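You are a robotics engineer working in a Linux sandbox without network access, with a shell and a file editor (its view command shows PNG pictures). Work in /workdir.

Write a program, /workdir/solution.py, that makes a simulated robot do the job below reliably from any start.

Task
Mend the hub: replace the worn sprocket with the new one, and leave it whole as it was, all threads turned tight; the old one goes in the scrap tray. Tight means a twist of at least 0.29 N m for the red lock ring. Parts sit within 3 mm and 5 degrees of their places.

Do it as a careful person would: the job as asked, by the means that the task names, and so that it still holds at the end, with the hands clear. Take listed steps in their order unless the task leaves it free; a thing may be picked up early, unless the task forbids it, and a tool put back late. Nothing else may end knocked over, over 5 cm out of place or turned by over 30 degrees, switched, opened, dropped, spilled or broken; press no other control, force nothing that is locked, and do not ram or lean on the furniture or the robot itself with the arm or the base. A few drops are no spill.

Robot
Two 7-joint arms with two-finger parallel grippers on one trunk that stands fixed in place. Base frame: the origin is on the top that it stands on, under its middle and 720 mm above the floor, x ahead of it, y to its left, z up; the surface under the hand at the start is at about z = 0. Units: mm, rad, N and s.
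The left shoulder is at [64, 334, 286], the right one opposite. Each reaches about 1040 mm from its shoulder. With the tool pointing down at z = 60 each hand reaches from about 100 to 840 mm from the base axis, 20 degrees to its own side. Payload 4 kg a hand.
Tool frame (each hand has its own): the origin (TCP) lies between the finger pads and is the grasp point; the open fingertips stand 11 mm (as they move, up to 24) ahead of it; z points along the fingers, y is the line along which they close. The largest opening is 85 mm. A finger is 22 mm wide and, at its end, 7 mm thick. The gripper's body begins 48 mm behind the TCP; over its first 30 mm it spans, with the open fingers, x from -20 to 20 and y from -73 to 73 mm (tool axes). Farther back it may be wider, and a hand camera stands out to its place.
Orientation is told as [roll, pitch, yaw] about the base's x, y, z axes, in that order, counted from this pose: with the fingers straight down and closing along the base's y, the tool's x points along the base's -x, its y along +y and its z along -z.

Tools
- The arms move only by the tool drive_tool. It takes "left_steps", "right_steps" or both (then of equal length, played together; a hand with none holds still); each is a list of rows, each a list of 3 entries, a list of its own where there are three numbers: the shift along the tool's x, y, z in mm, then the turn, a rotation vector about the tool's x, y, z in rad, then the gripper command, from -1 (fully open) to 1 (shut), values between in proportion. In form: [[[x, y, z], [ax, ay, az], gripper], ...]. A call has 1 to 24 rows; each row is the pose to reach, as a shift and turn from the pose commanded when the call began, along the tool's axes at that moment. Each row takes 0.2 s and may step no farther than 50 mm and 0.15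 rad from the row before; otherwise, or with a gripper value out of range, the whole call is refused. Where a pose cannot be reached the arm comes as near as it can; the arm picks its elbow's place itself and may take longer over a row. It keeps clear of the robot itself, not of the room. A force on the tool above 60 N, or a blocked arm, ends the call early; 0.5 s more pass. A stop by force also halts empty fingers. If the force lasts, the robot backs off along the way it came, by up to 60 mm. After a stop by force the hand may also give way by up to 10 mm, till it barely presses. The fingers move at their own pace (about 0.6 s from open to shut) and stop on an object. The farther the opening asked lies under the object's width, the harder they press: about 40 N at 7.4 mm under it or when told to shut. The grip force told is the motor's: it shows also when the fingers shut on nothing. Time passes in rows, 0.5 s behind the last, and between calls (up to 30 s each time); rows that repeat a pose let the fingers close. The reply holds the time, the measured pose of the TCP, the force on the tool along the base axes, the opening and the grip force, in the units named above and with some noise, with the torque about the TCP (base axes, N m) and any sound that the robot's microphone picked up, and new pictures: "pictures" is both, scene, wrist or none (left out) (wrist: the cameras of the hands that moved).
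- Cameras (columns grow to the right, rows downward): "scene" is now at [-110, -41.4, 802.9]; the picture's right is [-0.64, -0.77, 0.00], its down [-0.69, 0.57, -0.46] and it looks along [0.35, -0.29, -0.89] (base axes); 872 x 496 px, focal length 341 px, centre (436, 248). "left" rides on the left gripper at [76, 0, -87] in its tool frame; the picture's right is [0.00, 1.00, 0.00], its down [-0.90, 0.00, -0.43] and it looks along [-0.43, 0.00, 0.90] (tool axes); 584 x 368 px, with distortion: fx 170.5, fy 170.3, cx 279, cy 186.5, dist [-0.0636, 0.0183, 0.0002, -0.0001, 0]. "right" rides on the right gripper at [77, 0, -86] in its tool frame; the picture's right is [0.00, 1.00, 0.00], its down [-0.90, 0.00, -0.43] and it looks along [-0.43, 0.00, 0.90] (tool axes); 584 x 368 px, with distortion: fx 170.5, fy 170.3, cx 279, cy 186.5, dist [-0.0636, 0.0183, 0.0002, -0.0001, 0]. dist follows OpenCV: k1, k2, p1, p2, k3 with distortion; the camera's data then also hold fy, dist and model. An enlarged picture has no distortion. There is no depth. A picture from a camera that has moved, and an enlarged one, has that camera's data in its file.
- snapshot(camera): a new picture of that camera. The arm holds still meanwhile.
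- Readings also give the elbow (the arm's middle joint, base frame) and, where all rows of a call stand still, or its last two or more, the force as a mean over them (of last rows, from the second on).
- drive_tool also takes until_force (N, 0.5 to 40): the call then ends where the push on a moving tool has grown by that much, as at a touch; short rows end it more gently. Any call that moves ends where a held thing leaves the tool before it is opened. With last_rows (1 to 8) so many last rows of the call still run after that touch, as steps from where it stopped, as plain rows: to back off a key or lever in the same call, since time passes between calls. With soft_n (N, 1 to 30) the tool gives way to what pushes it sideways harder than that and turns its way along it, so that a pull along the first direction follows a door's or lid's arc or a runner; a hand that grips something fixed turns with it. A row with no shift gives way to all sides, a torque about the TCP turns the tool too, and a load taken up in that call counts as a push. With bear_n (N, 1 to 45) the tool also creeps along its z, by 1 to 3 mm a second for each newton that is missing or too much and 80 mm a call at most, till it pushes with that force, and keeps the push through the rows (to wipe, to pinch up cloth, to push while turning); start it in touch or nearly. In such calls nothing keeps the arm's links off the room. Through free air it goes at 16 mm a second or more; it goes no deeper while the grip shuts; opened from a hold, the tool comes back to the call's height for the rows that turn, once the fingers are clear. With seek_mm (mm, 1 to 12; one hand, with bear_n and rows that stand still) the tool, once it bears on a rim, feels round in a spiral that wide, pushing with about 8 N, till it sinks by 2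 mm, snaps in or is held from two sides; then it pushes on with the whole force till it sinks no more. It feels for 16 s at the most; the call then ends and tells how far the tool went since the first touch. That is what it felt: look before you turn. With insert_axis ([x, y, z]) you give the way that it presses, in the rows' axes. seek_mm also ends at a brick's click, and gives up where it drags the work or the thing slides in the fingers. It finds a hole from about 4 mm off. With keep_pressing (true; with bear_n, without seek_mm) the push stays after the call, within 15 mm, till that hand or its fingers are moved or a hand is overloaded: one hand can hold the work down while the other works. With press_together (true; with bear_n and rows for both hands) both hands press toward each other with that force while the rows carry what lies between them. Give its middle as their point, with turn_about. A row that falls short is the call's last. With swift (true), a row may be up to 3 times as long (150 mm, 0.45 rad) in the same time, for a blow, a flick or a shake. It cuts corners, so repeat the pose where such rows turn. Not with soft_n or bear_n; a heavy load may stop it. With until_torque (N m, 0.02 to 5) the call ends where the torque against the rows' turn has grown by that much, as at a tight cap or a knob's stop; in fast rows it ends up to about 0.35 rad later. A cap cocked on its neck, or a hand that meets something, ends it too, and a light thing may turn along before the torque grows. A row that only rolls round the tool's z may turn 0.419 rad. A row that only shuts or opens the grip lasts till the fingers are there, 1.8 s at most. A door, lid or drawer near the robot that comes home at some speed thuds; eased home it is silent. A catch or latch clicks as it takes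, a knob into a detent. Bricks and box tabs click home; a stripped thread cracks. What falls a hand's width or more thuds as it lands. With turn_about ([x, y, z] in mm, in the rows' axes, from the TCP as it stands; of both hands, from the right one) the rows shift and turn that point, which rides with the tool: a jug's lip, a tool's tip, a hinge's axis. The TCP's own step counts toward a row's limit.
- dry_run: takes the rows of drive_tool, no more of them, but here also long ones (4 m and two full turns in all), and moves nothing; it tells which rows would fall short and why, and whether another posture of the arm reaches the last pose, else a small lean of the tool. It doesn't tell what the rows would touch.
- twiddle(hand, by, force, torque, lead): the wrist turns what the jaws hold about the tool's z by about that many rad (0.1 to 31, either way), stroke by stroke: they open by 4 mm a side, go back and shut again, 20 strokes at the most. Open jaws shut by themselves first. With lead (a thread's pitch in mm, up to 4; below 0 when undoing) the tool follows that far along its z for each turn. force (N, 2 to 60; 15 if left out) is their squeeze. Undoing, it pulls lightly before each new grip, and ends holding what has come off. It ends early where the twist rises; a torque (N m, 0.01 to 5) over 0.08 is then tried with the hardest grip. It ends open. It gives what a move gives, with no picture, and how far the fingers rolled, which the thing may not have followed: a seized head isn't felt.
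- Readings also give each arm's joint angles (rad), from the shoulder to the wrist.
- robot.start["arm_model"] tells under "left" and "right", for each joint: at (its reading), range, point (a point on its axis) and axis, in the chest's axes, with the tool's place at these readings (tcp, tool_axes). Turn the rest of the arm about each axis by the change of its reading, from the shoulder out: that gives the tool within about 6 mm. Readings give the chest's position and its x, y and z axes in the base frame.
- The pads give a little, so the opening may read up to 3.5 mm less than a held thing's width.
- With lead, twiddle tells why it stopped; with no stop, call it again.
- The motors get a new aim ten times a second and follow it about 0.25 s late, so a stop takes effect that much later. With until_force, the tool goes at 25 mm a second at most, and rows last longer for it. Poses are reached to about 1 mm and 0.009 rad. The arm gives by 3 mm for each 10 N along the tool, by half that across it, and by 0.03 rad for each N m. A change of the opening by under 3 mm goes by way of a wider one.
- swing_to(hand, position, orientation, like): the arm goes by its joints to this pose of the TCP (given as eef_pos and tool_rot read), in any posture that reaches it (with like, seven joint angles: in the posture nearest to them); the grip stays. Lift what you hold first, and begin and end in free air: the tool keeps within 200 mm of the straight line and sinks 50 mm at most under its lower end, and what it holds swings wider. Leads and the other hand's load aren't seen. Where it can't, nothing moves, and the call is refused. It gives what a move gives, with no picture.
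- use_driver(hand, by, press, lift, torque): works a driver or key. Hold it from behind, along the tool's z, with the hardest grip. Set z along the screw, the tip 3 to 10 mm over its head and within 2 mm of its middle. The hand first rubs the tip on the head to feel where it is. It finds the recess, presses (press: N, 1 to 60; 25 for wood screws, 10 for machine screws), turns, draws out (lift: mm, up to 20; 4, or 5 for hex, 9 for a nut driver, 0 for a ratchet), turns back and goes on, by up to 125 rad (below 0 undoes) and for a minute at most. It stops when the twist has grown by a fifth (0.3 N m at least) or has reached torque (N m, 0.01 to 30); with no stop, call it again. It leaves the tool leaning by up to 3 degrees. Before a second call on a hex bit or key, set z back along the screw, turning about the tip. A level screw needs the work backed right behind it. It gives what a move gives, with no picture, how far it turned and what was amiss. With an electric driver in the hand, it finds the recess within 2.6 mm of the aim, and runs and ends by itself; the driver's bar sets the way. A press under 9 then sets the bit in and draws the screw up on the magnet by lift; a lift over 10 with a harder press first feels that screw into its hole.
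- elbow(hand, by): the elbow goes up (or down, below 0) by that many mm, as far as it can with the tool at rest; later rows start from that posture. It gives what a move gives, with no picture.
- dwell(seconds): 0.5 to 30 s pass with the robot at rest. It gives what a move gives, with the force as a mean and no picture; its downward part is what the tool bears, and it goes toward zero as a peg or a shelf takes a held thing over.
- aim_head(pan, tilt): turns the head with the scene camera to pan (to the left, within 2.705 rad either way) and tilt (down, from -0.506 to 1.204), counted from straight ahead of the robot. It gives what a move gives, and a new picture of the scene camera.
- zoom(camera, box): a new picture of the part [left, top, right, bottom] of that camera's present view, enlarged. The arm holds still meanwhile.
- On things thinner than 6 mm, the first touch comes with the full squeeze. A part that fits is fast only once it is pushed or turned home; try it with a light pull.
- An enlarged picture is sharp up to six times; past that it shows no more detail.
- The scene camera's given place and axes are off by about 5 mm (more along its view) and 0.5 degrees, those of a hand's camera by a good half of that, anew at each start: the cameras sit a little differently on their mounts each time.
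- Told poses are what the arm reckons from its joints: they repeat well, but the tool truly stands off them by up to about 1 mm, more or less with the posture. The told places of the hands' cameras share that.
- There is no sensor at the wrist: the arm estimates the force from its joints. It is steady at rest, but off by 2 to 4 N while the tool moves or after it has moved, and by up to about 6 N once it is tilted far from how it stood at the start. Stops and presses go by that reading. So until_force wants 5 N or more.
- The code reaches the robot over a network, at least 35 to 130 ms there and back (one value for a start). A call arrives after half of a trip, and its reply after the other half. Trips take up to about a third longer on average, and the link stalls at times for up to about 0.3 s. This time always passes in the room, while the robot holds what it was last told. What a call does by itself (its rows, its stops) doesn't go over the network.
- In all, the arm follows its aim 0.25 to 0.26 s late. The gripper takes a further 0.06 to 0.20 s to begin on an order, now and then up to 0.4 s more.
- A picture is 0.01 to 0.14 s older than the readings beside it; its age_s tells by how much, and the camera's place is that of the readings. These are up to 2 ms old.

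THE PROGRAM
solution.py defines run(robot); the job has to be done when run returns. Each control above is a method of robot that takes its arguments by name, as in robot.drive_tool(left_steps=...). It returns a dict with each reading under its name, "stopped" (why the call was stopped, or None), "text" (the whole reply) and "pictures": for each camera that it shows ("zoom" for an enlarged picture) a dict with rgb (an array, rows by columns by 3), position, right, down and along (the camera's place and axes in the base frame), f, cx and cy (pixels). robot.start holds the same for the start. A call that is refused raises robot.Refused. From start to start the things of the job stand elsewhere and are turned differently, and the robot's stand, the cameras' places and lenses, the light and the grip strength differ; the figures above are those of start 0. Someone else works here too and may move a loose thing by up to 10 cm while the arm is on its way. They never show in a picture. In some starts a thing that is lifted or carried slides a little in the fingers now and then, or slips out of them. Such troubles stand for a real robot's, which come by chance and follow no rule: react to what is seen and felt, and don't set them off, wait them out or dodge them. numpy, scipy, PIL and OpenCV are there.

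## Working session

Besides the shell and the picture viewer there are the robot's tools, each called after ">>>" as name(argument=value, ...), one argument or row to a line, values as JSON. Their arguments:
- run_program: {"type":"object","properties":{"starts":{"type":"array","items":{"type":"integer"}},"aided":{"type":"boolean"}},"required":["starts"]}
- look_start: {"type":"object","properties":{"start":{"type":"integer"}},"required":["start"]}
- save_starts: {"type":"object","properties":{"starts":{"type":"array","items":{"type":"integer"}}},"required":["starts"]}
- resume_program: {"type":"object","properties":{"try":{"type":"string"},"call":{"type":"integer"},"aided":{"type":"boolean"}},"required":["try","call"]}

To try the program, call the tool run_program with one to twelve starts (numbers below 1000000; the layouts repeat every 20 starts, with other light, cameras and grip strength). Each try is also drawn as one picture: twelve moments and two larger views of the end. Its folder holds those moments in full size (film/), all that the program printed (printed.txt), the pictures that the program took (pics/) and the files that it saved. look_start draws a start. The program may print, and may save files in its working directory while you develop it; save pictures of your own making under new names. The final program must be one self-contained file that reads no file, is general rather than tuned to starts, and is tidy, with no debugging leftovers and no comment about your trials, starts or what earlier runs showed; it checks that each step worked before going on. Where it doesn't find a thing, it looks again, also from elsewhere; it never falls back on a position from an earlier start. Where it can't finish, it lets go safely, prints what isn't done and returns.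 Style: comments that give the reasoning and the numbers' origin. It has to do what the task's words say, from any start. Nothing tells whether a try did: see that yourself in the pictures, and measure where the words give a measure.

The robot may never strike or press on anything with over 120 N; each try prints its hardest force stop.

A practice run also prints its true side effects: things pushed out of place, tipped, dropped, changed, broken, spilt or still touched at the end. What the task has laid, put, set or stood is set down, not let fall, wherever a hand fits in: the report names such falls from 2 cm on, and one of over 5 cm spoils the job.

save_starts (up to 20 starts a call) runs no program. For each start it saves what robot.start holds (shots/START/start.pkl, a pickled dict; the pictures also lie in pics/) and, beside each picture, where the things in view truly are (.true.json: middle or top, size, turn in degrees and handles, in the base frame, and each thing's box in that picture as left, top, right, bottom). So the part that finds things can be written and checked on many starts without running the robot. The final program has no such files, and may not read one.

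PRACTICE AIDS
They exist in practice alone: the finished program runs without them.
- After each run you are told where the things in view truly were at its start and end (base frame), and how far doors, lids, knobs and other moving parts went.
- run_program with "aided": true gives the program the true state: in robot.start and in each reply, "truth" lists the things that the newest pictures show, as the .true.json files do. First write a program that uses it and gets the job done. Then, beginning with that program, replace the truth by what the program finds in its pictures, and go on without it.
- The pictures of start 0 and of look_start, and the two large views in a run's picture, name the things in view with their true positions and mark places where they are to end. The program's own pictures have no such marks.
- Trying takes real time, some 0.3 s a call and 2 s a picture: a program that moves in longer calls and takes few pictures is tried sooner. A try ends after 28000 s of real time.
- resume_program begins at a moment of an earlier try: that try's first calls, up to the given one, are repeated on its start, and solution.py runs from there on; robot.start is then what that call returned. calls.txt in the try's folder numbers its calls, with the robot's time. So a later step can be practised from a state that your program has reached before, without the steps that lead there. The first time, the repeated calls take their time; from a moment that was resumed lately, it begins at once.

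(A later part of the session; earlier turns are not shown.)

>>> run_program(
  starts=[60,62,63,64,65,66,67,72,74,75,76,79],
  aided=true,
)

```text
start 60: the program crashed; ended at 263 s after 137 calls; force stops 0; side effects: none; picture: runs/014_start60/film.png
truly, at the start (base frame, mm): new sprocket middle [184.0, 47.0, 21.0], turned -129.0 degrees; black chain guard middle [260.0, -100.0, 67.0], turned -90.0 degrees; red lock ring middle [260.0, -100.0, 79.0], turned -90.0 degrees; worn sprocket middle [260.0, -100.0, 60.0], turned -90.0 degrees; scrap tray top [290.0, -330.0, 4.0], turned -90.0 degrees; leaflet middle [669.0, -184.0, 133.0], turned -101.0 degrees; scrap tray middle [290.0, -330.0, 13.0], turned -90.0 degrees
truly, at the end (base frame, mm): new sprocket middle [184.0, 47.0, 21.0], turned -129.0 degrees; black chain guard middle [394.0, 110.0, 5.0], turned -80.0 degrees; red lock ring middle [53.0, -150.0, 8.0], turned -104.0 degrees; worn sprocket middle [393.0, 329.0, 2.0], turned -20.0 degrees; scrap tray top [290.0, -330.0, 4.0], turned -90.0 degrees
trouble at 148 s: stopped in row 8 (left hand): the held thing left the tool; the commanded pose is now the measured one
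trouble at 231 s: the scrap tray is not in sight
Traceback (most recent call last):
  File "solution.py", line 1232, in insist
    return step(*arguments)
  File "solution.py", line 1092, in move
    self.put(place)
    ~~~~~~~~^^^^^^^
  File "solution.py", line 1058, in put
    if self.locate(TRAY) > 15:
       ~~~~~~~~~~~^^^^^^
  File "solution.py", line 865, in locate
    raise Lost(part)
<run_path>.Lost: the scrap tray is not in sight

During handling of the above exception, another exception occurred:

Traceback (most recent call last):
  File "solution.py", line 1255, in run
    job.insist(*steps[0][1:])
    ~~~~~~~~~~^^^^^^^^^^^^^^^
  File "solution.py", line 1242, in insist
    self.find_again(thing)
    ~~~~~~~~~~~~~~~^^^^^^^
  File "solution.py", line 1226, in find_again
    self.scan(part, [part.height] + [ON_REST] * (part is NEW) + [ON_HUB[part]] * (part in ON_HUB))
                                                                 ~~~~~~^^^^^^
KeyError: <<run_path>.Part object at 0x7f89e9330dd0>

start 62: the program crashed; ended at 213 s after 121 calls; force stops 0; side effects: none; picture: runs/014_start62/film.png
truly, at the start (base frame, mm): new sprocket middle [190.0, 85.0, 21.0], turned -77.0 degrees; black chain guard middle [210.0, -150.0, 67.0], turned -90.0 degrees; red lock ring middle [210.0, -150.0, 79.0], turned -90.0 degrees; worn sprocket middle [210.0, -150.0, 60.0], turned -90.0 degrees; scrap tray top [240.0, -380.0, 4.0], turned -90.0 degrees; leaflet middle [598.0, -260.0, 133.0], turned -74.0 degrees; scrap tray middle [240.0, -380.0, 13.0], turned -90.0 degrees; sprocket rest middle [190.0, 85.0, 10.0], turned -77.0 degrees
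truly, at the end (base frame, mm): new sprocket middle [190.0, 85.0, 21.0], turned -77.0 degrees; black chain guard middle [416.0, 62.0, 5.0], turned -60.0 degrees; red lock ring middle [455.0, 262.0, 8.0], turned -19.0 degrees; worn sprocket middle [296.0, 283.0, 2.0], turned 0.0 degrees; scrap tray top [240.0, -380.0, 4.0], turned -90.0 degrees
trouble at 183 s: the scrap tray is not in sight
Traceback (most recent call last):
  File "solution.py", line 1232, in insist
    return step(*arguments)
  File "solution.py", line 1092, in move
    self.put(place)
    ~~~~~~~~^^^^^^^
  File "solution.py", line 1058, in put
    if self.locate(TRAY) > 15:
       ~~~~~~~~~~~^^^^^^
  File "solution.py", line 865, in locate
    raise Lost(part)
<run_path>.Lost: the scrap tray is not in sight

During handling of the above exception, another exception occurred:

Traceback (most recent call last):
  File "solution.py", line 1255, in run
    job.insist(*steps[0][1:])
    ~~~~~~~~~~^^^^^^^^^^^^^^^
  File "solution.py", line 1242, in insist
    self.find_again(thing)
    ~~~~~~~~~~~~~~~^^^^^^^
  File "solution.py", line 1226, in find_again
    self.scan(part, [part.height] + [ON_REST] * (part is NEW) + [ON_HUB[part]] * (part in ON_HUB))
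                                                                 ~~~~~~^^^^^^
KeyError: <<run_path>.Part object at 0x7f9ef1b2cdd0>

start 63: the program ran to its end; ended at 407 s after 246 calls; force stops 0; side effects: none; picture: runs/014_start63/film.png
truly, at the start (base frame, mm): new sprocket middle [341.0, 149.0, 21.0], turned -63.0 degrees; black chain guard middle [210.0, 50.0, 67.0], turned -90.0 degrees; red lock ring middle [210.0, 50.0, 79.0], turned -90.0 degrees; worn sprocket middle [210.0, 50.0, 60.0], turned -90.0 degrees; scrap tray top [240.0, -180.0, 4.0], turned -90.0 degrees; sprocket rest middle [341.0, 149.0, 10.0], turned -63.0 degrees; leaflet middle [616.0, -10.0, 133.0], turned -77.0 degrees; scrap tray middle [240.0, -180.0, 13.0], turned -90.0 degrees
truly, at the end (base frame, mm): new sprocket middle [210.0, 50.0, 60.0], turned -90.0 degrees; black chain guard middle [210.0, 50.0, 67.0], turned -90.0 degrees; red lock ring middle [210.0, 50.0, 79.0], turned -8.0 degrees; worn sprocket middle [244.0, -182.0, 6.0], turned -79.0 degrees; scrap tray top [240.0, -180.0, 4.0], turned -90.0 degrees
trouble at 189 s: the right hand has no clear way
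The hub is mended.
time 407

start 64: the program ran to its end; ended at 414 s after 241 calls; force stops 0; side effects: none; picture: runs/014_start64/film.png
truly, at the start (base frame, mm): new sprocket middle [347.0, 142.0, 21.0], turned -93.0 degrees; black chain guard middle [260.0, 0.0, 67.0], turned -90.0 degrees; red lock ring middle [260.0, 0.0, 79.0], turned -90.0 degrees; worn sprocket middle [260.0, 0.0, 60.0], turned -90.0 degrees; scrap tray top [290.0, -230.0, 4.0], turned -90.0 degrees; leaflet middle [552.0, 122.0, 133.0], turned -93.0 degrees; sprocket rest middle [347.0, 142.0, 10.0], turned -93.0 degrees; scrap tray middle [290.0, -230.0, 13.0], turned -90.0 degrees
truly, at the end (base frame, mm): new sprocket middle [260.0, 0.0, 60.0], turned -90.0 degrees; black chain guard middle [260.0, 0.0, 67.0], turned -90.0 degrees; red lock ring middle [260.0, 0.0, 79.0], turned -140.0 degrees; worn sprocket middle [288.0, -227.0, 6.0], turned -140.0 degrees; scrap tray top [290.0, -230.0, 4.0], turned -90.0 degrees
trouble at 226 s: stopped in row 1 (left hand): the held thing left the tool; the commanded pose is now the measured one
The hub is mended.
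time 414

start 65: the program ran to its end; ended at 597 s after 285 calls; force stops 0; side effects: none; picture: runs/014_start65/film.png
truly, at the start (base frame, mm): new sprocket middle [374.0, 547.0, 21.0], turned -156.0 degrees; black chain guard middle [290.0, 347.0, 67.0], turned -135.0 degrees; red lock ring middle [290.0, 347.0, 79.0], turned -135.0 degrees; worn sprocket middle [290.0, 347.0, 60.0], turned -135.0 degrees; scrap tray top [148.0, 163.0, 4.0], turned -135.0 degrees; sprocket rest middle [374.0, 547.0, 10.0], turned -156.0 degrees; leaflet middle [539.0, 255.0, 133.0], turned -134.0 degrees
truly, at the end (base frame, mm): new sprocket middle [290.0, 347.0, 60.0], turned 165.0 degrees; black chain guard middle [290.0, 346.0, 67.0], turned -135.0 degrees; red lock ring middle [223.0, -80.0, 8.0], turned 152.0 degrees; worn sprocket middle [149.0, 159.0, 6.0], turned -79.0 degrees; scrap tray top [148.0, 163.0, 4.0], turned -135.0 degrees
trouble at 389 s: the left hand has no clear way
trouble at 422 s: the left hand has no clear way
trouble at 455 s: the left hand has no clear way
trouble at 488 s: the left hand has no clear way
trouble at 521 s: the left hand has no clear way
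trouble at 554 s: the left hand has no clear way
trouble at 587 s: the left hand has no clear way
Stopped: the left hand has no clear way. Not done: screw the lock ring on tight.
time 597

start 66: the program ran to its end; ended at 272 s after 174 calls; force stops 0; side effects: none; picture: runs/014_start66/film.png
truly, at the start (base frame, mm): new sprocket middle [842.0, 31.0, 21.0], turned 164.0 degrees; black chain guard middle [600.0, 140.0, 67.0], turned -180.0 degrees; red lock ring middle [600.0, 140.0, 79.0], turned -180.0 degrees; worn sprocket middle [600.0, 140.0, 60.0], turned -180.0 degrees; scrap tray top [370.0, 110.0, 4.0], turned -180.0 degrees; scrap tray middle [370.0, 110.0, 13.0], turned -180.0 degrees; leaflet middle [680.0, -265.0, 133.0], turned -169.0 degrees
truly, at the end (base frame, mm): new sprocket middle [842.0, 31.0, 21.0], turned 164.0 degrees; black chain guard middle [804.0, 329.0, 5.0], turned -180.0 degrees; red lock ring middle [524.0, 330.0, 8.0], turned -111.0 degrees; worn sprocket middle [983.0, 212.0, 2.0], turned 121.0 degrees; scrap tray top [370.0, 110.0, 4.0], turned -180.0 degrees
trouble at 218 s: the worn sprocket does not go down at the tray
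trouble at 244 s: no hand gets at the worn sprocket
trouble at 247 s: no hand gets at the worn sprocket
trouble at 250 s: no hand gets at the worn sprocket
trouble at 252 s: no hand gets at the worn sprocket
trouble at 255 s: no hand gets at the worn sprocket
trouble at 258 s: no hand gets at the worn sprocket
Stopped: no hand gets at the worn sprocket. Not done: bring the worn sprocket to the tray; bring the new sprocket to the hub; bring the chain guard to the hub; screw the lock ring on tight.
time 272

start 67: the program crashed; ended at 314 s after 187 calls; force stops 0; side effects: none; picture: runs/014_start67/film.png
truly, at the start (base frame, mm): new sprocket middle [729.0, 106.0, 21.0], turned 160.0 degrees; black chain guard middle [500.0, 90.0, 67.0], turned 180.0 degrees; red lock ring middle [500.0, 90.0, 79.0], turned 180.0 degrees; worn sprocket middle [500.0, 90.0, 60.0], turned 180.0 degrees; scrap tray top [270.0, 60.0, 4.0], turned 180.0 degrees; leaflet middle [548.0, -189.0, 133.0], turned -169.0 degrees; scrap tray middle [270.0, 60.0, 13.0], turned 180.0 degrees; sprocket rest middle [729.0, 106.0, 10.0], turned 160.0 degrees
truly, at the end (base frame, mm): new sprocket middle [729.0, 106.0, 21.0], turned 160.0 degrees; black chain guard middle [404.0, 286.0, 5.0], turned -180.0 degrees; red lock ring middle [624.0, 287.0, 8.0], turned -103.0 degrees; worn sprocket middle [884.0, 267.0, 2.0], turned -100.0 degrees; scrap tray top [270.0, 60.0, 4.0], turned 180.0 degrees
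trouble at 223 s: the worn sprocket does not go down at the tray
trouble at 276 s: the scrap tray is not in sight
Traceback (most recent call last):
  File "solution.py", line 1232, in insist
    return step(*arguments)
  File "solution.py", line 1092, in move
    self.put(place)
    ~~~~~~~~^^^^^^^
  File "solution.py", line 1058, in put
    if self.locate(TRAY) > 15:
       ~~~~~~~~~~~^^^^^^
  File "solution.py", line 865, in locate
    raise Lost(part)
<run_path>.Lost: the scrap tray is not in sight

During handling of the above exception, another exception occurred:

Traceback (most recent call last):
  File "solution.py", line 1255, in run
    job.insist(*steps[0][1:])
    ~~~~~~~~~~^^^^^^^^^^^^^^^
  File "solution.py", line 1242, in insist
    self.find_again(thing)
    ~~~~~~~~~~~~~~~^^^^^^^
  File "solution.py", line 1226, in find_again
    self.scan(part, [part.height] + [ON_REST] * (part is NEW) + [ON_HUB[part]] * (part in ON_HUB))
                                                                 ~~~~~~^^^^^^
KeyError: <<run_path>.Part object at 0x7fba86624dd0>

start 72: the program crashed; ended at 500 s after 332 calls; force stops 0; side effects: none; picture: runs/014_start72/film.png
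truly, at the start (base frame, mm): new sprocket middle [162.0, 81.0, 21.0], turned -104.0 degrees; black chain guard middle [210.0, -150.0, 67.0], turned -90.0 degrees; red lock ring middle [210.0, -150.0, 79.0], turned -90.0 degrees; worn sprocket middle [210.0, -150.0, 60.0], turned -90.0 degrees; scrap tray top [240.0, -380.0, 4.0], turned -90.0 degrees; leaflet middle [532.0, -246.0, 133.0], turned -97.0 degrees; scrap tray middle [240.0, -380.0, 13.0], turned -90.0 degrees
truly, at the end (base frame, mm): new sprocket middle [162.0, 81.0, 21.0], turned -104.0 degrees; black chain guard middle [386.0, 99.0, 5.0], turned -60.0 degrees; red lock ring middle [486.0, 280.0, 8.0], turned -20.0 degrees; worn sprocket middle [269.0, 278.0, 2.0], turned -100.0 degrees; scrap tray top [240.0, -380.0, 4.0], turned -90.0 degrees
trouble at 224 s: the worn sprocket does not go down at the tray
trouble at 313 s: the worn sprocket does not go down at the tray
trouble at 402 s: the worn sprocket does not go down at the tray
trouble at 470 s: the scrap tray is not in sight
Traceback (most recent call last):
  File "solution.py", line 1232, in insist
    return step(*arguments)
  File "solution.py", line 1092, in move
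    self.put(place)
    ~~~~~~~~^^^^^^^
  File "solution.py", line 1058, in put
    if self.locate(TRAY) > 15:
       ~~~~~~~~~~~^^^^^^
  File "solution.py", line 865, in locate
    raise Lost(part)
<run_path>.Lost: the scrap tray is not in sight

During handling of the above exception, another exception occurred:

Traceback (most recent call last):
  File "solution.py", line 1255, in run
    job.insist(*steps[0][1:])
    ~~~~~~~~~~^^^^^^^^^^^^^^^
  File "solution.py", line 1242, in insist
    self.find_again(thing)
    ~~~~~~~~~~~~~~~^^^^^^^
  File "solution.py", line 1226, in find_again
    self.scan(part, [part.height] + [ON_REST] * (part is NEW) + [ON_HUB[part]] * (part in ON_HUB))
                                                                 ~~~~~~^^^^^^
KeyError: <<run_path>.Part object at 0x7fb6b1424dd0>

start 74: the program ran to its end; ended at 406 s after 231 calls; force stops 0; side effects: none; picture: runs/014_start74/film.png
truly, at the start (base frame, mm): new sprocket middle [324.0, 98.0, 21.0], turned -64.0 degrees; black chain guard middle [260.0, -100.0, 67.0], turned -90.0 degrees; red lock ring middle [260.0, -100.0, 79.0], turned -90.0 degrees; worn sprocket middle [260.0, -100.0, 60.0], turned -90.0 degrees; scrap tray top [290.0, -330.0, 4.0], turned -90.0 degrees; leaflet middle [596.0, -155.0, 133.0], turned -102.0 degrees; scrap tray middle [290.0, -330.0, 13.0], turned -90.0 degrees; sprocket rest middle [324.0, 98.0, 10.0], turned -64.0 degrees
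truly, at the end (base frame, mm): new sprocket middle [260.0, -100.0, 60.0], turned -90.0 degrees; black chain guard middle [260.0, -100.0, 67.0], turned -90.0 degrees; red lock ring middle [260.0, -100.0, 79.0], turned 10.0 degrees; worn sprocket middle [292.0, -327.0, 6.0], turned -100.0 degrees; scrap tray top [290.0, -330.0, 4.0], turned -90.0 degrees
The hub is mended.
time 406

start 75: the program ran to its end; ended at 415 s after 235 calls; force stops 0; side effects: none; picture: runs/014_start75/film.png
truly, at the start (base frame, mm): new sprocket middle [332.0, 159.0, 21.0], turned -77.0 degrees; black chain guard middle [260.0, -100.0, 67.0], turned -90.0 degrees; red lock ring middle [260.0, -100.0, 79.0], turned -90.0 degrees; worn sprocket middle [260.0, -100.0, 60.0], turned -90.0 degrees; scrap tray top [290.0, -330.0, 4.0], turned -90.0 degrees; leaflet middle [599.0, -163.0, 133.0], turned -85.0 degrees; sprocket rest middle [332.0, 159.0, 10.0], turned -77.0 degrees; scrap tray middle [290.0, -330.0, 13.0], turned -90.0 degrees
truly, at the end (base frame, mm): new sprocket middle [260.0, -100.0, 60.0], turned -90.0 degrees; black chain guard middle [260.0, -100.0, 67.0], turned -90.0 degrees; red lock ring middle [260.0, -100.0, 79.0], turned 3.0 degrees; worn sprocket middle [290.0, -329.0, 6.0], turned -99.0 degrees; scrap tray top [290.0, -330.0, 4.0], turned -90.0 degrees
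The hub is mended.
time 415

start 76: the program ran to its end; ended at 495 s after 256 calls; force stops 0; side effects: none; picture: runs/014_start76/film.png
truly, at the start (base frame, mm): new sprocket middle [802.0, -28.0, 21.0], turned 164.0 degrees; black chain guard middle [600.0, 90.0, 67.0], turned 180.0 degrees; red lock ring middle [600.0, 90.0, 79.0], turned 180.0 degrees; worn sprocket middle [600.0, 90.0, 60.0], turned 180.0 degrees; scrap tray top [370.0, 60.0, 4.0], turned 180.0 degrees; scrap tray middle [370.0, 60.0, 13.0], turned 180.0 degrees; leaflet middle [704.0, -285.0, 133.0], turned 173.0 degrees
truly, at the end (base frame, mm): new sprocket middle [600.0, 90.0, 60.0], turned -180.0 degrees; black chain guard middle [600.0, 89.0, 67.0], turned 180.0 degrees; red lock ring middle [600.0, 90.0, 79.0], turned -122.0 degrees; worn sprocket middle [368.0, 58.0, 6.0], turned 180.0 degrees; scrap tray top [370.0, 60.0, 4.0], turned 180.0 degrees
trouble at 277 s: the chain guard has been moved
The hub is mended.
time 495

start 79: the program ran to its end; ended at 416 s after 247 calls; force stops 0; side effects: none; picture: runs/014_start79/film.png
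truly, at the start (base frame, mm): new sprocket middle [340.0, 144.0, 21.0], turned -56.0 degrees; black chain guard middle [260.0, -100.0, 67.0], turned -90.0 degrees; red lock ring middle [260.0, -100.0, 79.0], turned -90.0 degrees; worn sprocket middle [260.0, -100.0, 60.0], turned -90.0 degrees; scrap tray top [290.0, -330.0, 4.0], turned -90.0 degrees; leaflet middle [601.0, -212.0, 133.0], turned -94.0 degrees; scrap tray middle [290.0, -330.0, 13.0], turned -90.0 degrees; sprocket rest middle [340.0, 144.0, 10.0], turned -56.0 degrees
truly, at the end (base frame, mm): new sprocket middle [260.0, -100.0, 60.0], turned -90.0 degrees; black chain guard middle [260.0, -100.0, 67.0], turned -90.0 degrees; red lock ring middle [260.0, -100.0, 79.0], turned -8.0 degrees; worn sprocket middle [293.0, -327.0, 6.0], turned -100.0 degrees; scrap tray top [290.0, -330.0, 4.0], turned -90.0 degrees
The hub is mended.
time 416
```

```bash
cd /workdir/runs; for s in 60 62 66 67 72; do echo == $s; awk '/STEP bring the worn/{f=1} f' 014_start$s/log.txt | grep -v "^   #\|^travel" | grep -i "tray\|TROUB\|down\|load" | head -14 | cut -c1-190; done
```

```text
== 60
STEP bring the worn sprocket to the tray
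way tray [ 274.6 -338.5    8. ] yaw 100.0 tilt [0. 0.] 0.1889876093565302
load worn sprocket [ 259.5 -101.2   99.4] yaw 30.0 tilt [-5.7  3.2] slid [ 0.13 -0.39 -2.28 -5.56 -3.2  -0.27] ERR [-0.3 -0.3  0.4] yaw -0.0 true tilt 6
load worn sprocket [ 272.8 -338.1   43. ] yaw 99.7 tilt [-4.3 -3.5] slid [ 0.3   0.8  -1.18 -4.79 -2.45 -0.1 ] ERR [-1.1 -0.   2. ] yaw -0.3 true tilt 4
  fit scrap tray [ 271.1 -330.6   25. ] yaw 1.5 tilt [0. 0.] share 0.19 rival 0.00
  fit scrap tray [ 291.5 -328.3   25. ] yaw -0.3 tilt [0. 0.] share 0.00 rival 0.00
  fit scrap tray [ 159.7 -469.8   25. ] yaw 53.7 tilt [0. 0.] share 0.00 rival 0.00
TROUBLE the scrap tray is not in sight
load worn sprocket [ 272.1 -338.    45.5] yaw 99.4 tilt [1.4 0.5] slid [-0.13 -0.38  2.01  1.4   0.51  0.02] ERR [ 0.  -0.   3.5] yaw -0.6 true tilt 2
load worn sprocket [393.2 329.8  41.1] yaw 99.9 tilt [0.1 0. ] slid [ 0.11 -0.5  -3.51 -0.11 -0.04  0.1 ] ERR [-0.8 -0.2  0.1] yaw -0.1 true tilt 0
down [393.  329.    4.4] yaw 99.9 tilt [0.1 0. ] over goal 0.4
== 62
STEP bring the worn sprocket to the tray
way tray [ 239.  -385.9    8. ] yaw 100.0 tilt [0. 0.] 0.2268829004447161
load worn sprocket [ 209.2 -149.8  102.7] yaw 29.9 tilt [-1.1  0.7] slid [-0.25  0.25 -0.38 -1.07 -0.5  -0.01] ERR [-1.8  0.1 -0.3] yaw -0.1 true tilt 1
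load worn sprocket [ 238.7 -384.8   47.2] yaw 99.8 tilt [-2.6  0.8] slid [ 1.29  0.57  2.52 -2.48  0.87 -0.  ] ERR [-1.2 -0.8  2.2] yaw -0.2 true tilt 0
  fit scrap tray [ 239.2 -385.4   25. ] yaw -1.6 tilt [0. 0.] share 0.19 rival 0.00
  fit scrap tray [ 241.8 -378.    25. ] yaw -0.5 tilt [0. 0.] share 0.00 rival 0.00
  fit scrap tray [ 363.3 -519.5   25. ] yaw 30.8 tilt [0. 0.] share 0.00 rival 0.00
  fit scrap tray [ 108.8 -263.7   25. ] yaw 45.2 tilt [0. 0.] share 0.00 rival 0.00
TROUBLE the scrap tray is not in sight
load worn sprocket [ 238.9 -384.8   44.1] yaw 99.8 tilt [0.1 0.1] slid [ 0.23 -0.19 -0.53 -0.03  0.18  0.07] ERR [-1.1  0.2  2.1] yaw -0.2 true tilt 3
load worn sprocket [293.9 282.9  41.2] yaw 119.8 tilt [2.6 0.3] slid [ 0.26 -0.05 -2.18  2.27 -1.17 -0.04] ERR [-1.2 -0.1  0.2] yaw -0.2 true tilt 3
down [294.1 282.3   4.2] yaw 120.1 tilt [0.  0.3] over goal 0.2
== 66
STEP bring the worn sprocket to the tray
way tray [366.6 112.7   8. ] yaw 0.0 tilt [0. 0.] 0.0007626034707843398
load worn sprocket [598.9 142.7 102.8] yaw -0.9 tilt [0.4 0.2] slid [-0.03  0.36  1.27 -0.01  0.29 -0.39] ERR [-1.1  2.7  0.8] yaw 0.1 true tilt 0
load worn sprocket [366.5 112.2  46.1] yaw 0.0 tilt [1.3 1.7] slid [-0.   -0.12  1.32 -1.6   1.08 -0.02] ERR [-0.6  3.2  3.1] yaw 0.0 true tilt 0
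  fit scrap tray [368.3 111.7  25. ] yaw -0.2 tilt [0. 0.] share 0.50 rival 0.00
measure left scrap tray [368.3 111.7  25. ] yaw -0.2 tilt [0. 0.] ERR [-1.7  1.7 -0.5] yaw -0.2 true tilt 0
down [367.9 111.3  12. ] yaw 0.0 tilt [ 0.5 -0.1] over goal 4.0
way tray [368.3 111.7   8. ] yaw 0.0 tilt [0. 0.] 0.008732224209819221
load worn sprocket [367.7 111.7  42.5] yaw -0.0 tilt [1.  1.7] slid [ 0.19  0.11 -1.11 -1.7   0.9   0.04] ERR [-0.4  2.6  2.5] yaw -0.0 true tilt 0
load worn sprocket [368.1 112.   43.8] yaw 0.0 tilt [-0.2  0.3] slid [-0.07 -0.03 -0.06 -0.05  0.07 -0.05] ERR [0.1 2.  2.8] yaw 0.0 true tilt 2
  fit scrap tray [368.4 111.4  25. ] yaw -0.2 tilt [0. 0.] share 0.50 rival 0.00
measure left scrap tray [368.4 111.4  25. ] yaw -0.2 tilt [0. 0.] ERR [-1.6  1.4 -0.5] yaw -0.2 true tilt 0
down [368.7 111.4  11.9] yaw -0.1 tilt [0.1 0.1] over goal 3.9
way tray [368.4 111.4   8. ] yaw 0.0 tilt [0. 0.] 0.023328339642409022
== 67
STEP bring the worn sprocket to the tray
way tray [266.2  58.2   8. ] yaw -60.0 tilt [0. 0.] 0.1879654809123883
load worn sprocket [501.2  90.8 101.5] yaw -1.3 tilt [-0.6 -0.6] slid [ 0.15  0.49 -0.26  0.47 -0.41 -0.36] ERR [ 0.2 -0.2 -0.5] yaw -0.3 true tilt 1
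load worn sprocket [265.8  59.   45.3] yaw -60.1 tilt [-1.6  1.8] slid [-0.49  0.11  2.1   0.42 -2.26 -0.13] ERR [-0.2 -0.1  2.3] yaw -0.1 true tilt 0
  fit scrap tray [272.9  61.5  25. ] yaw -1.0 tilt [0. 0.] share 0.45 rival 0.00
measure left scrap tray [272.9  61.5  25. ] yaw -1.0 tilt [0. 0.] ERR [ 2.9  1.5 -0.5] yaw -1.0 true tilt 0
down [273.1  61.2  13.4] yaw -60.1 tilt [ 0. -0.] over goal 5.4
way tray [272.9  61.5   8. ] yaw -60.0 tilt [0. 0.] 0.02069933963039759
load worn sprocket [273.2  61.6  43.6] yaw -60.0 tilt [-0.9 -0. ] slid [-0.05 -0.09 -0.44  0.75 -0.44  0.07] ERR [0.2 0.6 2.6] yaw -1.0 true tilt 2
load worn sprocket [274.1  61.9  43.8] yaw -60.0 tilt [-0.5  0.1] slid [ 0.02  0.35  0.22  0.01 -0.05  0.05] ERR [ 0.1 -0.1  2.8] yaw -1.0 true tilt 2
  fit scrap tray [273.1  61.6  25. ] yaw -1.0 tilt [0. 0.] share 0.44 rival 0.00
measure left scrap tray [273.1  61.6  25. ] yaw -1.0 tilt [0. 0.] ERR [ 3.1  1.6 -0.5] yaw -1.0 true tilt 0
down [273.4  61.8  13.1] yaw -59.8 tilt [-0.2  0.5] over goal 5.1
way tray [273.1  61.6   8. ] yaw -60.0 tilt [0. 0.] 0.037711317989421136
== 72
STEP bring the worn sprocket to the tray
way tray [ 238.6 -375.8    8. ] yaw 40.0 tilt [0. 0.] 0.6091142512582675
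load worn sprocket [ 208.1 -149.1  100.1] yaw 29.9 tilt [-0.2 -3.2] slid [-0.5   0.83 -1.95  2.67 -1.76  0.19] ERR [-0.9  1.1  0.1] yaw -0.1 true tilt 3
load worn sprocket [ 238.8 -376.6   47.6] yaw 39.9 tilt [-1.4 -1.3] slid [ 0.39 -0.47  3.13  0.22 -2.31 -0.01] ERR [-0.2  0.4  2.6] yaw -0.1 true tilt 1
  fit scrap tray [ 237.9 -376.4   25. ] yaw -0.5 tilt [0. 0.] share 0.48 rival 0.00
measure left scrap tray [ 237.9 -376.4   25. ] yaw -0.5 tilt [0. 0.] ERR [-2.1  3.6 -0.5] yaw -0.5 true tilt 0
down [ 238.1 -377.3   13.5] yaw 40.6 tilt [-0.7  0.3] over goal 5.5
way tray [ 237.9 -376.4    8. ] yaw 40.0 tilt [0. 0.] 0.6145245682765789
load worn sprocket [ 238.3 -377.5   42.2] yaw 40.0 tilt [ 0.9 -1.5] slid [-0.46 -0.03 -0.81  1.43 -0.87 -0.12] ERR [0.3 0.6 2.2] yaw 0.0 true tilt 3
load worn sprocket [ 238.1 -376.1   42.6] yaw 39.8 tilt [ 0.8 -0.2] slid [ 0.03 -0.05 -0.16  0.1  -0.09  0.11] ERR [0.1 0.9 2.6] yaw -0.2 true tilt 3
  fit scrap tray [ 238.  -376.6   25. ] yaw -0.6 tilt [0. 0.] share 0.48 rival 0.00
measure left scrap tray [ 238.  -376.6   25. ] yaw -0.6 tilt [0. 0.] ERR [-2.   3.4 -0.5] yaw -0.6 true tilt 0
down [ 238.  -376.6   13.9] yaw 39.8 tilt [ 0.3 -0.3] over goal 5.9
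way tray [ 238.  -376.6    8. ] yaw 40.0 tilt [0. 0.] 0.6798528870421621
```

```bash
cd /workdir/dev; ls; wc -l src/*; cat build.sh; cat src/p1*.py
```

```text
a1.py
build.sh
dbg.py
e1.py
e2.py
e3.py
e4.py
e5.py
e6.py
e7.py
ed.py
g.py
k0.py
k1.py
kin.py
lib.py
mk.sh
mounts.pkl
src
src_v1
t1.py
t10.py
t11.py
t12.py
t13.py
t14.py
t15.py
t2.py
t3.py
t3f.py
t4.py
t5.py
t6.py
t7.py
t8.py
t9.py
u.py
view.py
x1.py
  156 src/p1.py
  184 src/p2.py
  151 src/p3.py
  190 src/p4.py
  226 src/p5.py
  355 src/p6.py
 1262 total
#!/bin/bash
cd /workdir/dev
if [ "$1" = final ]; then cat src/p[1-9].py | grep -v '#DBG' > ../solution.py; else cat src/p[1-9].py dbg.py "$@" > ../solution.py; fi
python3 -m py_compile ../solution.py && wc ../solution.py; rm -rf ../__pycache__
"""Mend the hub: ring off, guard off, worn sprocket to the tray, new sprocket on, guard on, ring tight.

The head camera finds the parts and the free room; the hand cameras measure each part just before it is
gripped, while it is held and after it is let go. Units are mm, rad, N and N m. A pose is a 4 x 4 matrix
in the base frame, and the bench top is z = 0.
"""
import contextlib
import copy
import itertools
import math

import cv2
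import numpy as np
from scipy import ndimage
from scipy.spatial.transform import Rotation


class Trouble(Exception):
    """A step did not work, for the reason given."""


class Lost(Trouble):
    """A part is not where it was last seen."""

    def __init__(self, part):
        super().__init__(f"the {part.name} is not in sight")
        self.part = part


# ---------------------------------------------------------------------------------------------- geometry

UP = np.array([0.0, 0.0, 1.0])
SIXTH = math.pi / 3


def turn(vector):
    return Rotation.from_rotvec(vector).as_matrix()


def pose(position=(0, 0, 0), axes=np.eye(3)):
    matrix = np.eye(4)
    matrix[:3, :3], matrix[:3, 3] = axes, position
    return matrix


def level(xy, z, yaw=0.0):
    return pose((xy[0], xy[1], z), turn(yaw * UP))


def nudge(move):
    """The pose that shifts by the first three numbers and turns by the rotation vector of the last three."""
    return pose(move[:3], turn(move[3:]))


def six(matrix):
    """The six numbers of which nudge makes this pose."""
    return np.r_[matrix[:3, 3], Rotation.from_matrix(matrix[:3, :3]).as_rotvec()]


def raised(matrix, by):
    return pose(by * UP) @ matrix


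def apply(matrix, points):
    """Points moved by a pose, or a list of points moved by each of many poses."""
    shift = matrix[:3, 3] if matrix.ndim == 2 else matrix[..., None, :3, 3]
    return points @ np.swapaxes(matrix[..., :3, :3], -1, -2) + shift


def inverse(matrix):
    return np.linalg.inv(matrix)


def yaw_of(matrix):
    return math.atan2(matrix[1, 0], matrix[0, 0])


def tilt_of(matrix):
    return math.acos(min(1.0, abs(matrix[2, 2])))


def wrap(angle, period=2 * math.pi):
    return (angle + period / 2) % period - period / 2


def apart(a, b):
    """The distance between two poses, seen from above."""
    return float(np.linalg.norm(a[:2, 3] - b[:2, 3]))


def around(count, start=0.0):
    """Horizontal unit vectors, evenly spread."""
    angles = start + np.arange(count) * 2 * math.pi / count
    return np.column_stack([np.cos(angles), np.sin(angles), np.zeros(count)])


# ------------------------------------------------------------------------------------------------- parts

def circle(middle, radius, wall):
    """The edge of a hole (radius above 0) or a rim (below 0): points, normals, wall height, curvature."""
    out = around(max(12, int(min(abs(radius), 40) * 3.5)))
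    return np.asarray(middle) + abs(radius) * out, -np.sign(radius) * out, wall, max(1 / radius, 0.0)


def side(out, distance, length, wall):
    """A straight outer edge, told like a circle."""
    points = distance * out + np.outer(np.linspace(-length / 2, length / 2, 40), np.cross(UP, out))
    return points, np.tile(out, (len(points), 1)), wall, 0.0


class Part:
    """A flat part as the cameras see it. Its origin is the middle of its top; normals point off the material."""

    def __init__(self, name, radius, height, edges, face, period=0.0):
        self.name, self.radius, self.height = name, radius, height
        self.face = face        # points on the top, for its colour
        self.period = period    # the turn after which it looks the same; 0 for a round part
        self.points, self.normals = (np.vstack([edge[i] for edge in edges]) for i in (0, 1))
        self.walls, self.bends = (np.concatenate([np.full(len(edge[0]), edge[i]) for edge in edges])
                                  for i in (2, 3))

    def outline(self, eye):
        """The points and normals of the edges that show from eye (part frame).

        A wall that faces away shows its upper edge. One that faces the eye shows its lower edge, unless the
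        near side of a narrow hole hides that, and its upper edge too where the two lie 2.5 mm apart.
        """
        ray = eye - self.points
        slant = ray[:, :2] * (self.walls / (ray[:, 2] + self.walls))[:, None]
        facing = (slant * self.normals[:, :2]).sum(1)
        lower = (facing > 0) & ((slant ** 2).sum(1) * self.bends < 1.6 * facing)
        upper = (facing <= 0) | (facing > 2.5)
        return (np.vstack([self.points[upper], (self.points - np.outer(self.walls, UP))[lower]]),
                np.vstack([self.normals[upper], self.normals[lower]]))


def plate(name, radius, height, sheet, hole_circle, hole, rim):
    """Six big holes (the first on the x axis), six pin holes between them, and the bore."""
    edges = [circle((0, 0, 0), 20.35, height)] + ([circle((0, 0, 0), -radius, sheet)] if rim else [])
    edges += [circle(hole_circle * out, hole, sheet) for out in around(6)]
    edges += [circle(31.0 * out, 4.4, height) for out in around(6, SIXTH / 2)]
    face = np.vstack([28 * around(6), 45 * around(6, SIXTH / 2), 60 * around(6, SIXTH / 2)])
    part = Part(name, radius, height, edges, face, SIXTH)
    part.hole_circle, part.hole = hole_circle, hole
    return part


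# Sizes as measured on the parts. A sprocket's teeth make no circle, so only its holes are fitted.
GUARD = plate("chain guard", 82.0, 9.0, 3.0, 56.0, 12.5, rim=True)
WORN = plate("worn sprocket", 73.5, 4.0, 4.0, 52.1, 11.0, rim=False)
NEW = plate("new sprocket", 73.5, 4.0, 4.0, 52.1, 11.0, rim=False)
RING = Part("lock ring", 28.0, 16.0, [circle((0, 0, 0), -27.55, 16.0), circle((0, 0, 0), 18.4, 0.0)],
            22.5 * around(12))
AXLE = Part("axle", 18.0, 10.0, [circle((0, 0, 0), -18.0, 10.0)], 8 * around(6))
TRAY = Part("scrap tray", 135.0, 25.0, [side(out, 100.0, 170.0, 25.0) for out in around(4)],
            np.vstack([90 * around(4), 115 * around(4, math.pi / 4)]), math.pi / 2)
```

```bash
cd /workdir/dev; cat src/p2*.py
```

```text
# ------------------------------------------------------------------------------------------------ vision

class View:
    """A picture with its camera; mount corrects the camera's told pose, in the camera's own axes."""

    def __init__(self, picture, mount=np.eye(4)):
        axes = np.column_stack([picture[key] for key in ("right", "down", "along")])
        self.told = pose(picture["position"], Rotation.from_matrix(axes).as_matrix())
        self.pose = self.told @ mount
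        self.focal = np.array([picture["f"], picture.get("fy") or picture["f"]])
        self.centre = np.array([picture["cx"], picture["cy"]])
        self.radial = picture["dist"][:2] if picture.get("dist") is not None else (0.0, 0.0)
        self.size = np.array(picture["rgb"].shape[1::-1])
        self.rgb = cv2.GaussianBlur(np.asarray(picture["rgb"], np.float32), (0, 0), 0.7)

    def pixels(self, local):
        """Pixel places of points given in the camera's axes; what lies behind it falls outside."""
        flat = local[..., :2] / np.maximum(local[..., 2:], 1.0)
        r2 = np.minimum((flat ** 2).sum(-1, keepdims=True), 4.0)
        spots = flat * (1 + r2 * (self.radial[0] + r2 * self.radial[1])) * self.focal + self.centre
        return np.where(local[..., 2:] > 1.0, spots, -1.0)

    def project(self, points):
        return self.pixels(apply(inverse(self.pose), points))

    def inside(self, spots):
        return ((spots > 2) & (spots < self.size - 2)).all(-1)

    def sample(self, image, spots):
        spots = np.clip(spots, -2, 2000).astype(np.float32) - 0.5
        return cv2.remap(image, spots, None, cv2.INTER_LINEAR, borderMode=cv2.BORDER_REPLICATE)

    def reds(self):
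        """The same view with red things white and all else black (gold reaches 0.2 here, red starts at 0.35)."""
        redness = (self.rgb[..., :1] - self.rgb[..., 1:2]) / (self.rgb.sum(-1, keepdims=True) + 10)
        other = copy.copy(self)
        other.rgb = cv2.GaussianBlur(np.repeat(np.clip((redness - 0.22) * 10, 0, 1) * 200, 3, -1), (0, 0), 1.0)
        return other

    def colour(self, part, at):
        """The middle colour of a part's top face."""
        return np.median(self.sample(self.rgb, self.project(apply(at, part.face))[None])[0], axis=0)


def grid(half, step):
    """Points of a square about the origin; the first index runs along x, the second along y."""
    ticks = np.arange(-half, half + step / 2, step)
    x, y = np.meshgrid(ticks, ticks, indexing="ij")
    return np.stack([x, y, np.zeros_like(x)], -1)


def search(view, part, planes, half, step, count=1):
    """The likeliest poses of a part whose top lies in the xy plane of one of some poses, within half of its origin.

    The picture is laid flat on each plane, and the directions of its edges are matched with the part's.
    Angles are doubled, so it does not matter which side of an edge is the brighter.
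    """
    view = view.reds() if part in (RING, TRAY) and step >= 2 else view
    reach = int(part.radius / step) + 2
    points = grid(half + reach * step, step)
    yaws = np.arange(0, part.period, math.radians(5)) if part.period else [0.0]
    kernels = np.zeros((len(yaws), 2 * reach + 1, 2 * reach + 1), complex)
    for kernel, yaw in zip(kernels, yaws):
        cells = np.rint(part.points @ turn(yaw * UP).T / step).astype(int)[:, :2] + reach
        np.add.at(kernel, tuple(cells.T), ((part.normals @ [1, 1j, 0]) * np.exp(1j * yaw)) ** 2)
    peaks = []
    for plane in planes:
        spots = view.project(apply(plane, points))
        # In logarithms an edge is as strong in shadow as in light; the offset keeps dark grain down.
        flat = cv2.GaussianBlur(np.log(view.sample(view.rgb, spots) + 25), (0, 0), 0.7)
        gx, gy = np.gradient(flat, axis=(0, 1))
        field = ((gx + 1j * gy) ** 2).sum(-1) / ((gx ** 2 + gy ** 2).sum(-1) + 0.03 ** 2) * view.inside(spots)
        scores = np.array([sum(cv2.filter2D(np.float32(take(field)), -1, np.float32(take(kernel)))
                               for take in (np.real, np.imag)) for kernel in kernels])[:, reach:-reach, reach:-reach]
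        best = scores.max(0)
        for i, j in sorted(np.argwhere(best == ndimage.maximum_filter(best, reach)), key=lambda c: -best[tuple(c)])[:count]:
            peaks.append((best[i, j], plane @ level(points[i + reach, j + reach], 0, yaws[scores[:, i, j].argmax()])))
    return [at for _, at in sorted(peaks, key=lambda peak: -peak[0])[:count]]


def find_edges(view, part, at, reach):
    """Looks across the expected outline, reach px either way, for the strongest edge.

    Gives the outline's points (part frame), the edges' pixels, the normals there, and a weight each.
    """
    points, normals = part.outline(apply(inverse(at), view.pose[:3, 3]))
    spots = view.project(apply(at, points))
    along = view.project(apply(at, points + 0.5 * np.cross(UP, normals))) - spots
    across = along[:, ::-1] * [1, -1] / np.maximum(np.linalg.norm(along, axis=1, keepdims=True), 1e-9)
    offsets = np.arange(-reach - 1, reach + 1.25, 0.5)
    profile = view.sample(view.rgb, spots[:, None] + offsets[:, None] * across[:, None])
    change = profile[:, 2:] - profile[:, :-2]
    slope = np.linalg.norm(change, axis=-1)
    strength = np.linalg.norm(change / (profile[:, 1:-1] + 25), axis=-1)[:, 1:-1]
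    crest = (slope[:, 1:-1] >= slope[:, 2:]) & (slope[:, 1:-1] > slope[:, :-2])
    merit = crest * np.minimum(strength, 0.3) * np.exp(-(offsets[2:-2] / reach) ** 2)
    rows, k = np.arange(len(points)), merit.argmax(1)
    before, peak, after = (slope[rows, k + i] for i in range(3))
    offset = offsets[k + 2] + 0.25 * np.clip((before - after) / (before - 2 * peak + after - 1e-6), -1, 1)
    # A change of 3 % a pixel is the grain of the picture; from 8 % on it is a plain edge.
    weight = np.clip(((crest * strength)[rows, k] - 0.03) / 0.05, 0, 1) * view.inside(spots)
    return points, spots + offset[:, None] * across, across, weight


def misfit(view, camera, at, edges):
    points, spots, across, weight = edges
    return ((view.pixels(apply(inverse(camera) @ at, points)) - spots) * across).sum(1) * weight


def solve(errors, doubts, scale):
    """Gauss-Newton from zero. Errors well over scale count for little; doubts say how far each unknown may be off."""
    doubts = np.asarray(doubts, float)
    x = np.zeros(len(doubts))
    base = errors(x)
    slopes = np.column_stack([(errors(step) - base) * 100 for step in np.diag(doubts / 100)])
    for _ in range(12):
        weights = 1 / (1 + ((base + slopes @ x) / scale) ** 2) ** 2
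        x = np.linalg.solve(slopes.T * weights @ slopes + np.eye(len(x)), -slopes.T * weights @ base)
    return x * doubts


ALL, SLIDE = (0, 1, 2, 3, 4, 5), (0, 1, 5)
SEEN = 0.33     # of a part's outline; fingers hide some of a true one, and chance gives a false one about 0.2


def fit(view, part, at, free=ALL, doubt=4.0):
    """Refines a pose that is right within doubt mm; free lists the freedoms (of x, y, z and turns about them).

    Gives the pose and the share of the outline that lies on an edge of the picture.
    """
    view = view.reds() if part is TRAY else view
    axes = np.eye(6)[[i for i in free if i != 5 or part.period]]
    px_per_mm = view.focal[0] / np.linalg.norm(at[:3, 3] - view.pose[:3, 3])
    for reach in np.ceil(np.geomspace(max(doubt * px_per_mm, 2), 1.99, 7)):
        edges = find_edges(view, part, at, reach)
        at = at @ nudge(solve(lambda x: misfit(view, view.pose, at @ nudge(x @ axes), edges),
                              axes @ [5, 5, 5, 0.1, 0.1, 0.1], reach / 2) @ axes)
    edges = find_edges(view, part, at, 3.0)
    on_edge = np.abs(misfit(view, view.pose, at, edges)) < 1.0 * edges[3]
    return at, float((edges[3] * on_edge).mean())


def aligned(at, like, part):
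    """Of the poses that look the same as at, the one that is turned most like the given one."""
    offset = yaw_of(inverse(at) @ like)
    return at @ level((0, 0), 0, offset - wrap(offset, part.period) if part.period else offset)


def has_colour(view, part, at):
    """Tells the parts apart where their shapes do not: (R - B) / (R + B) is 0.7 on gold and 0.2 on brown."""
    red, green, blue = view.colour(part, at)
    if part in (RING, TRAY):
        return red - green > 0.2 * (red + green + blue)
    return (red - blue > 0.45 * (red + blue)) == (part is NEW)


def recognise(view, part, guesses):
    """The best of the fits from some guesses, or None if the picture does not show the part there."""
    fits = [fit(view, part, guess, SLIDE if part is TRAY else ALL) for guess in guesses]
    at, share = max(((at, share * has_colour(view, part, at)) for at, share in fits), key=lambda found: found[1])
    # Guard and worn sprocket are both dark, and each one's holes fit the other's fairly well.
    rival = {GUARD: WORN, WORN: GUARD}.get(part)
    log('  fit', part.name, show(at), 'share %.2f' % share, 'rival %.2f' % (fit(view, rival, at, ALL, 8.0)[1] if rival else 0))  #DBG
    if share < (0.2 if part is TRAY else SEEN) or rival and fit(view, rival, at, ALL, 8.0)[1] > share:
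        return None
    return at


def fit_mount(views, part, fits, at):
    """The camera's true pose on its mount and a level part's place, from views at several rolls of the hand.

    An error of the mount turns with the hand and the part does not, which tells the two apart;
    the part's known height gives the error along the view.
    """
    edges = [find_edges(view, part, aligned(found, at, part), 2.0) for view, found in zip(views, fits)]
    mount, slide = np.eye(4), np.eye(6)[list(SLIDE)]
    for scale in (30.0, 3.0, 1.0):
        x = solve(lambda x: np.concatenate([misfit(view, view.told @ mount @ nudge(x[:6]), at @ nudge(x[6:] @ slide), seen)
                                            for view, seen in zip(views, edges)]),
                  [3, 3, 3, 0.003, 0.003, 0.001, 20, 20, 0.1], scale)
        mount, at = mount @ nudge(x[:6]), at @ nudge(x[6:] @ slide)
    return mount, at
```

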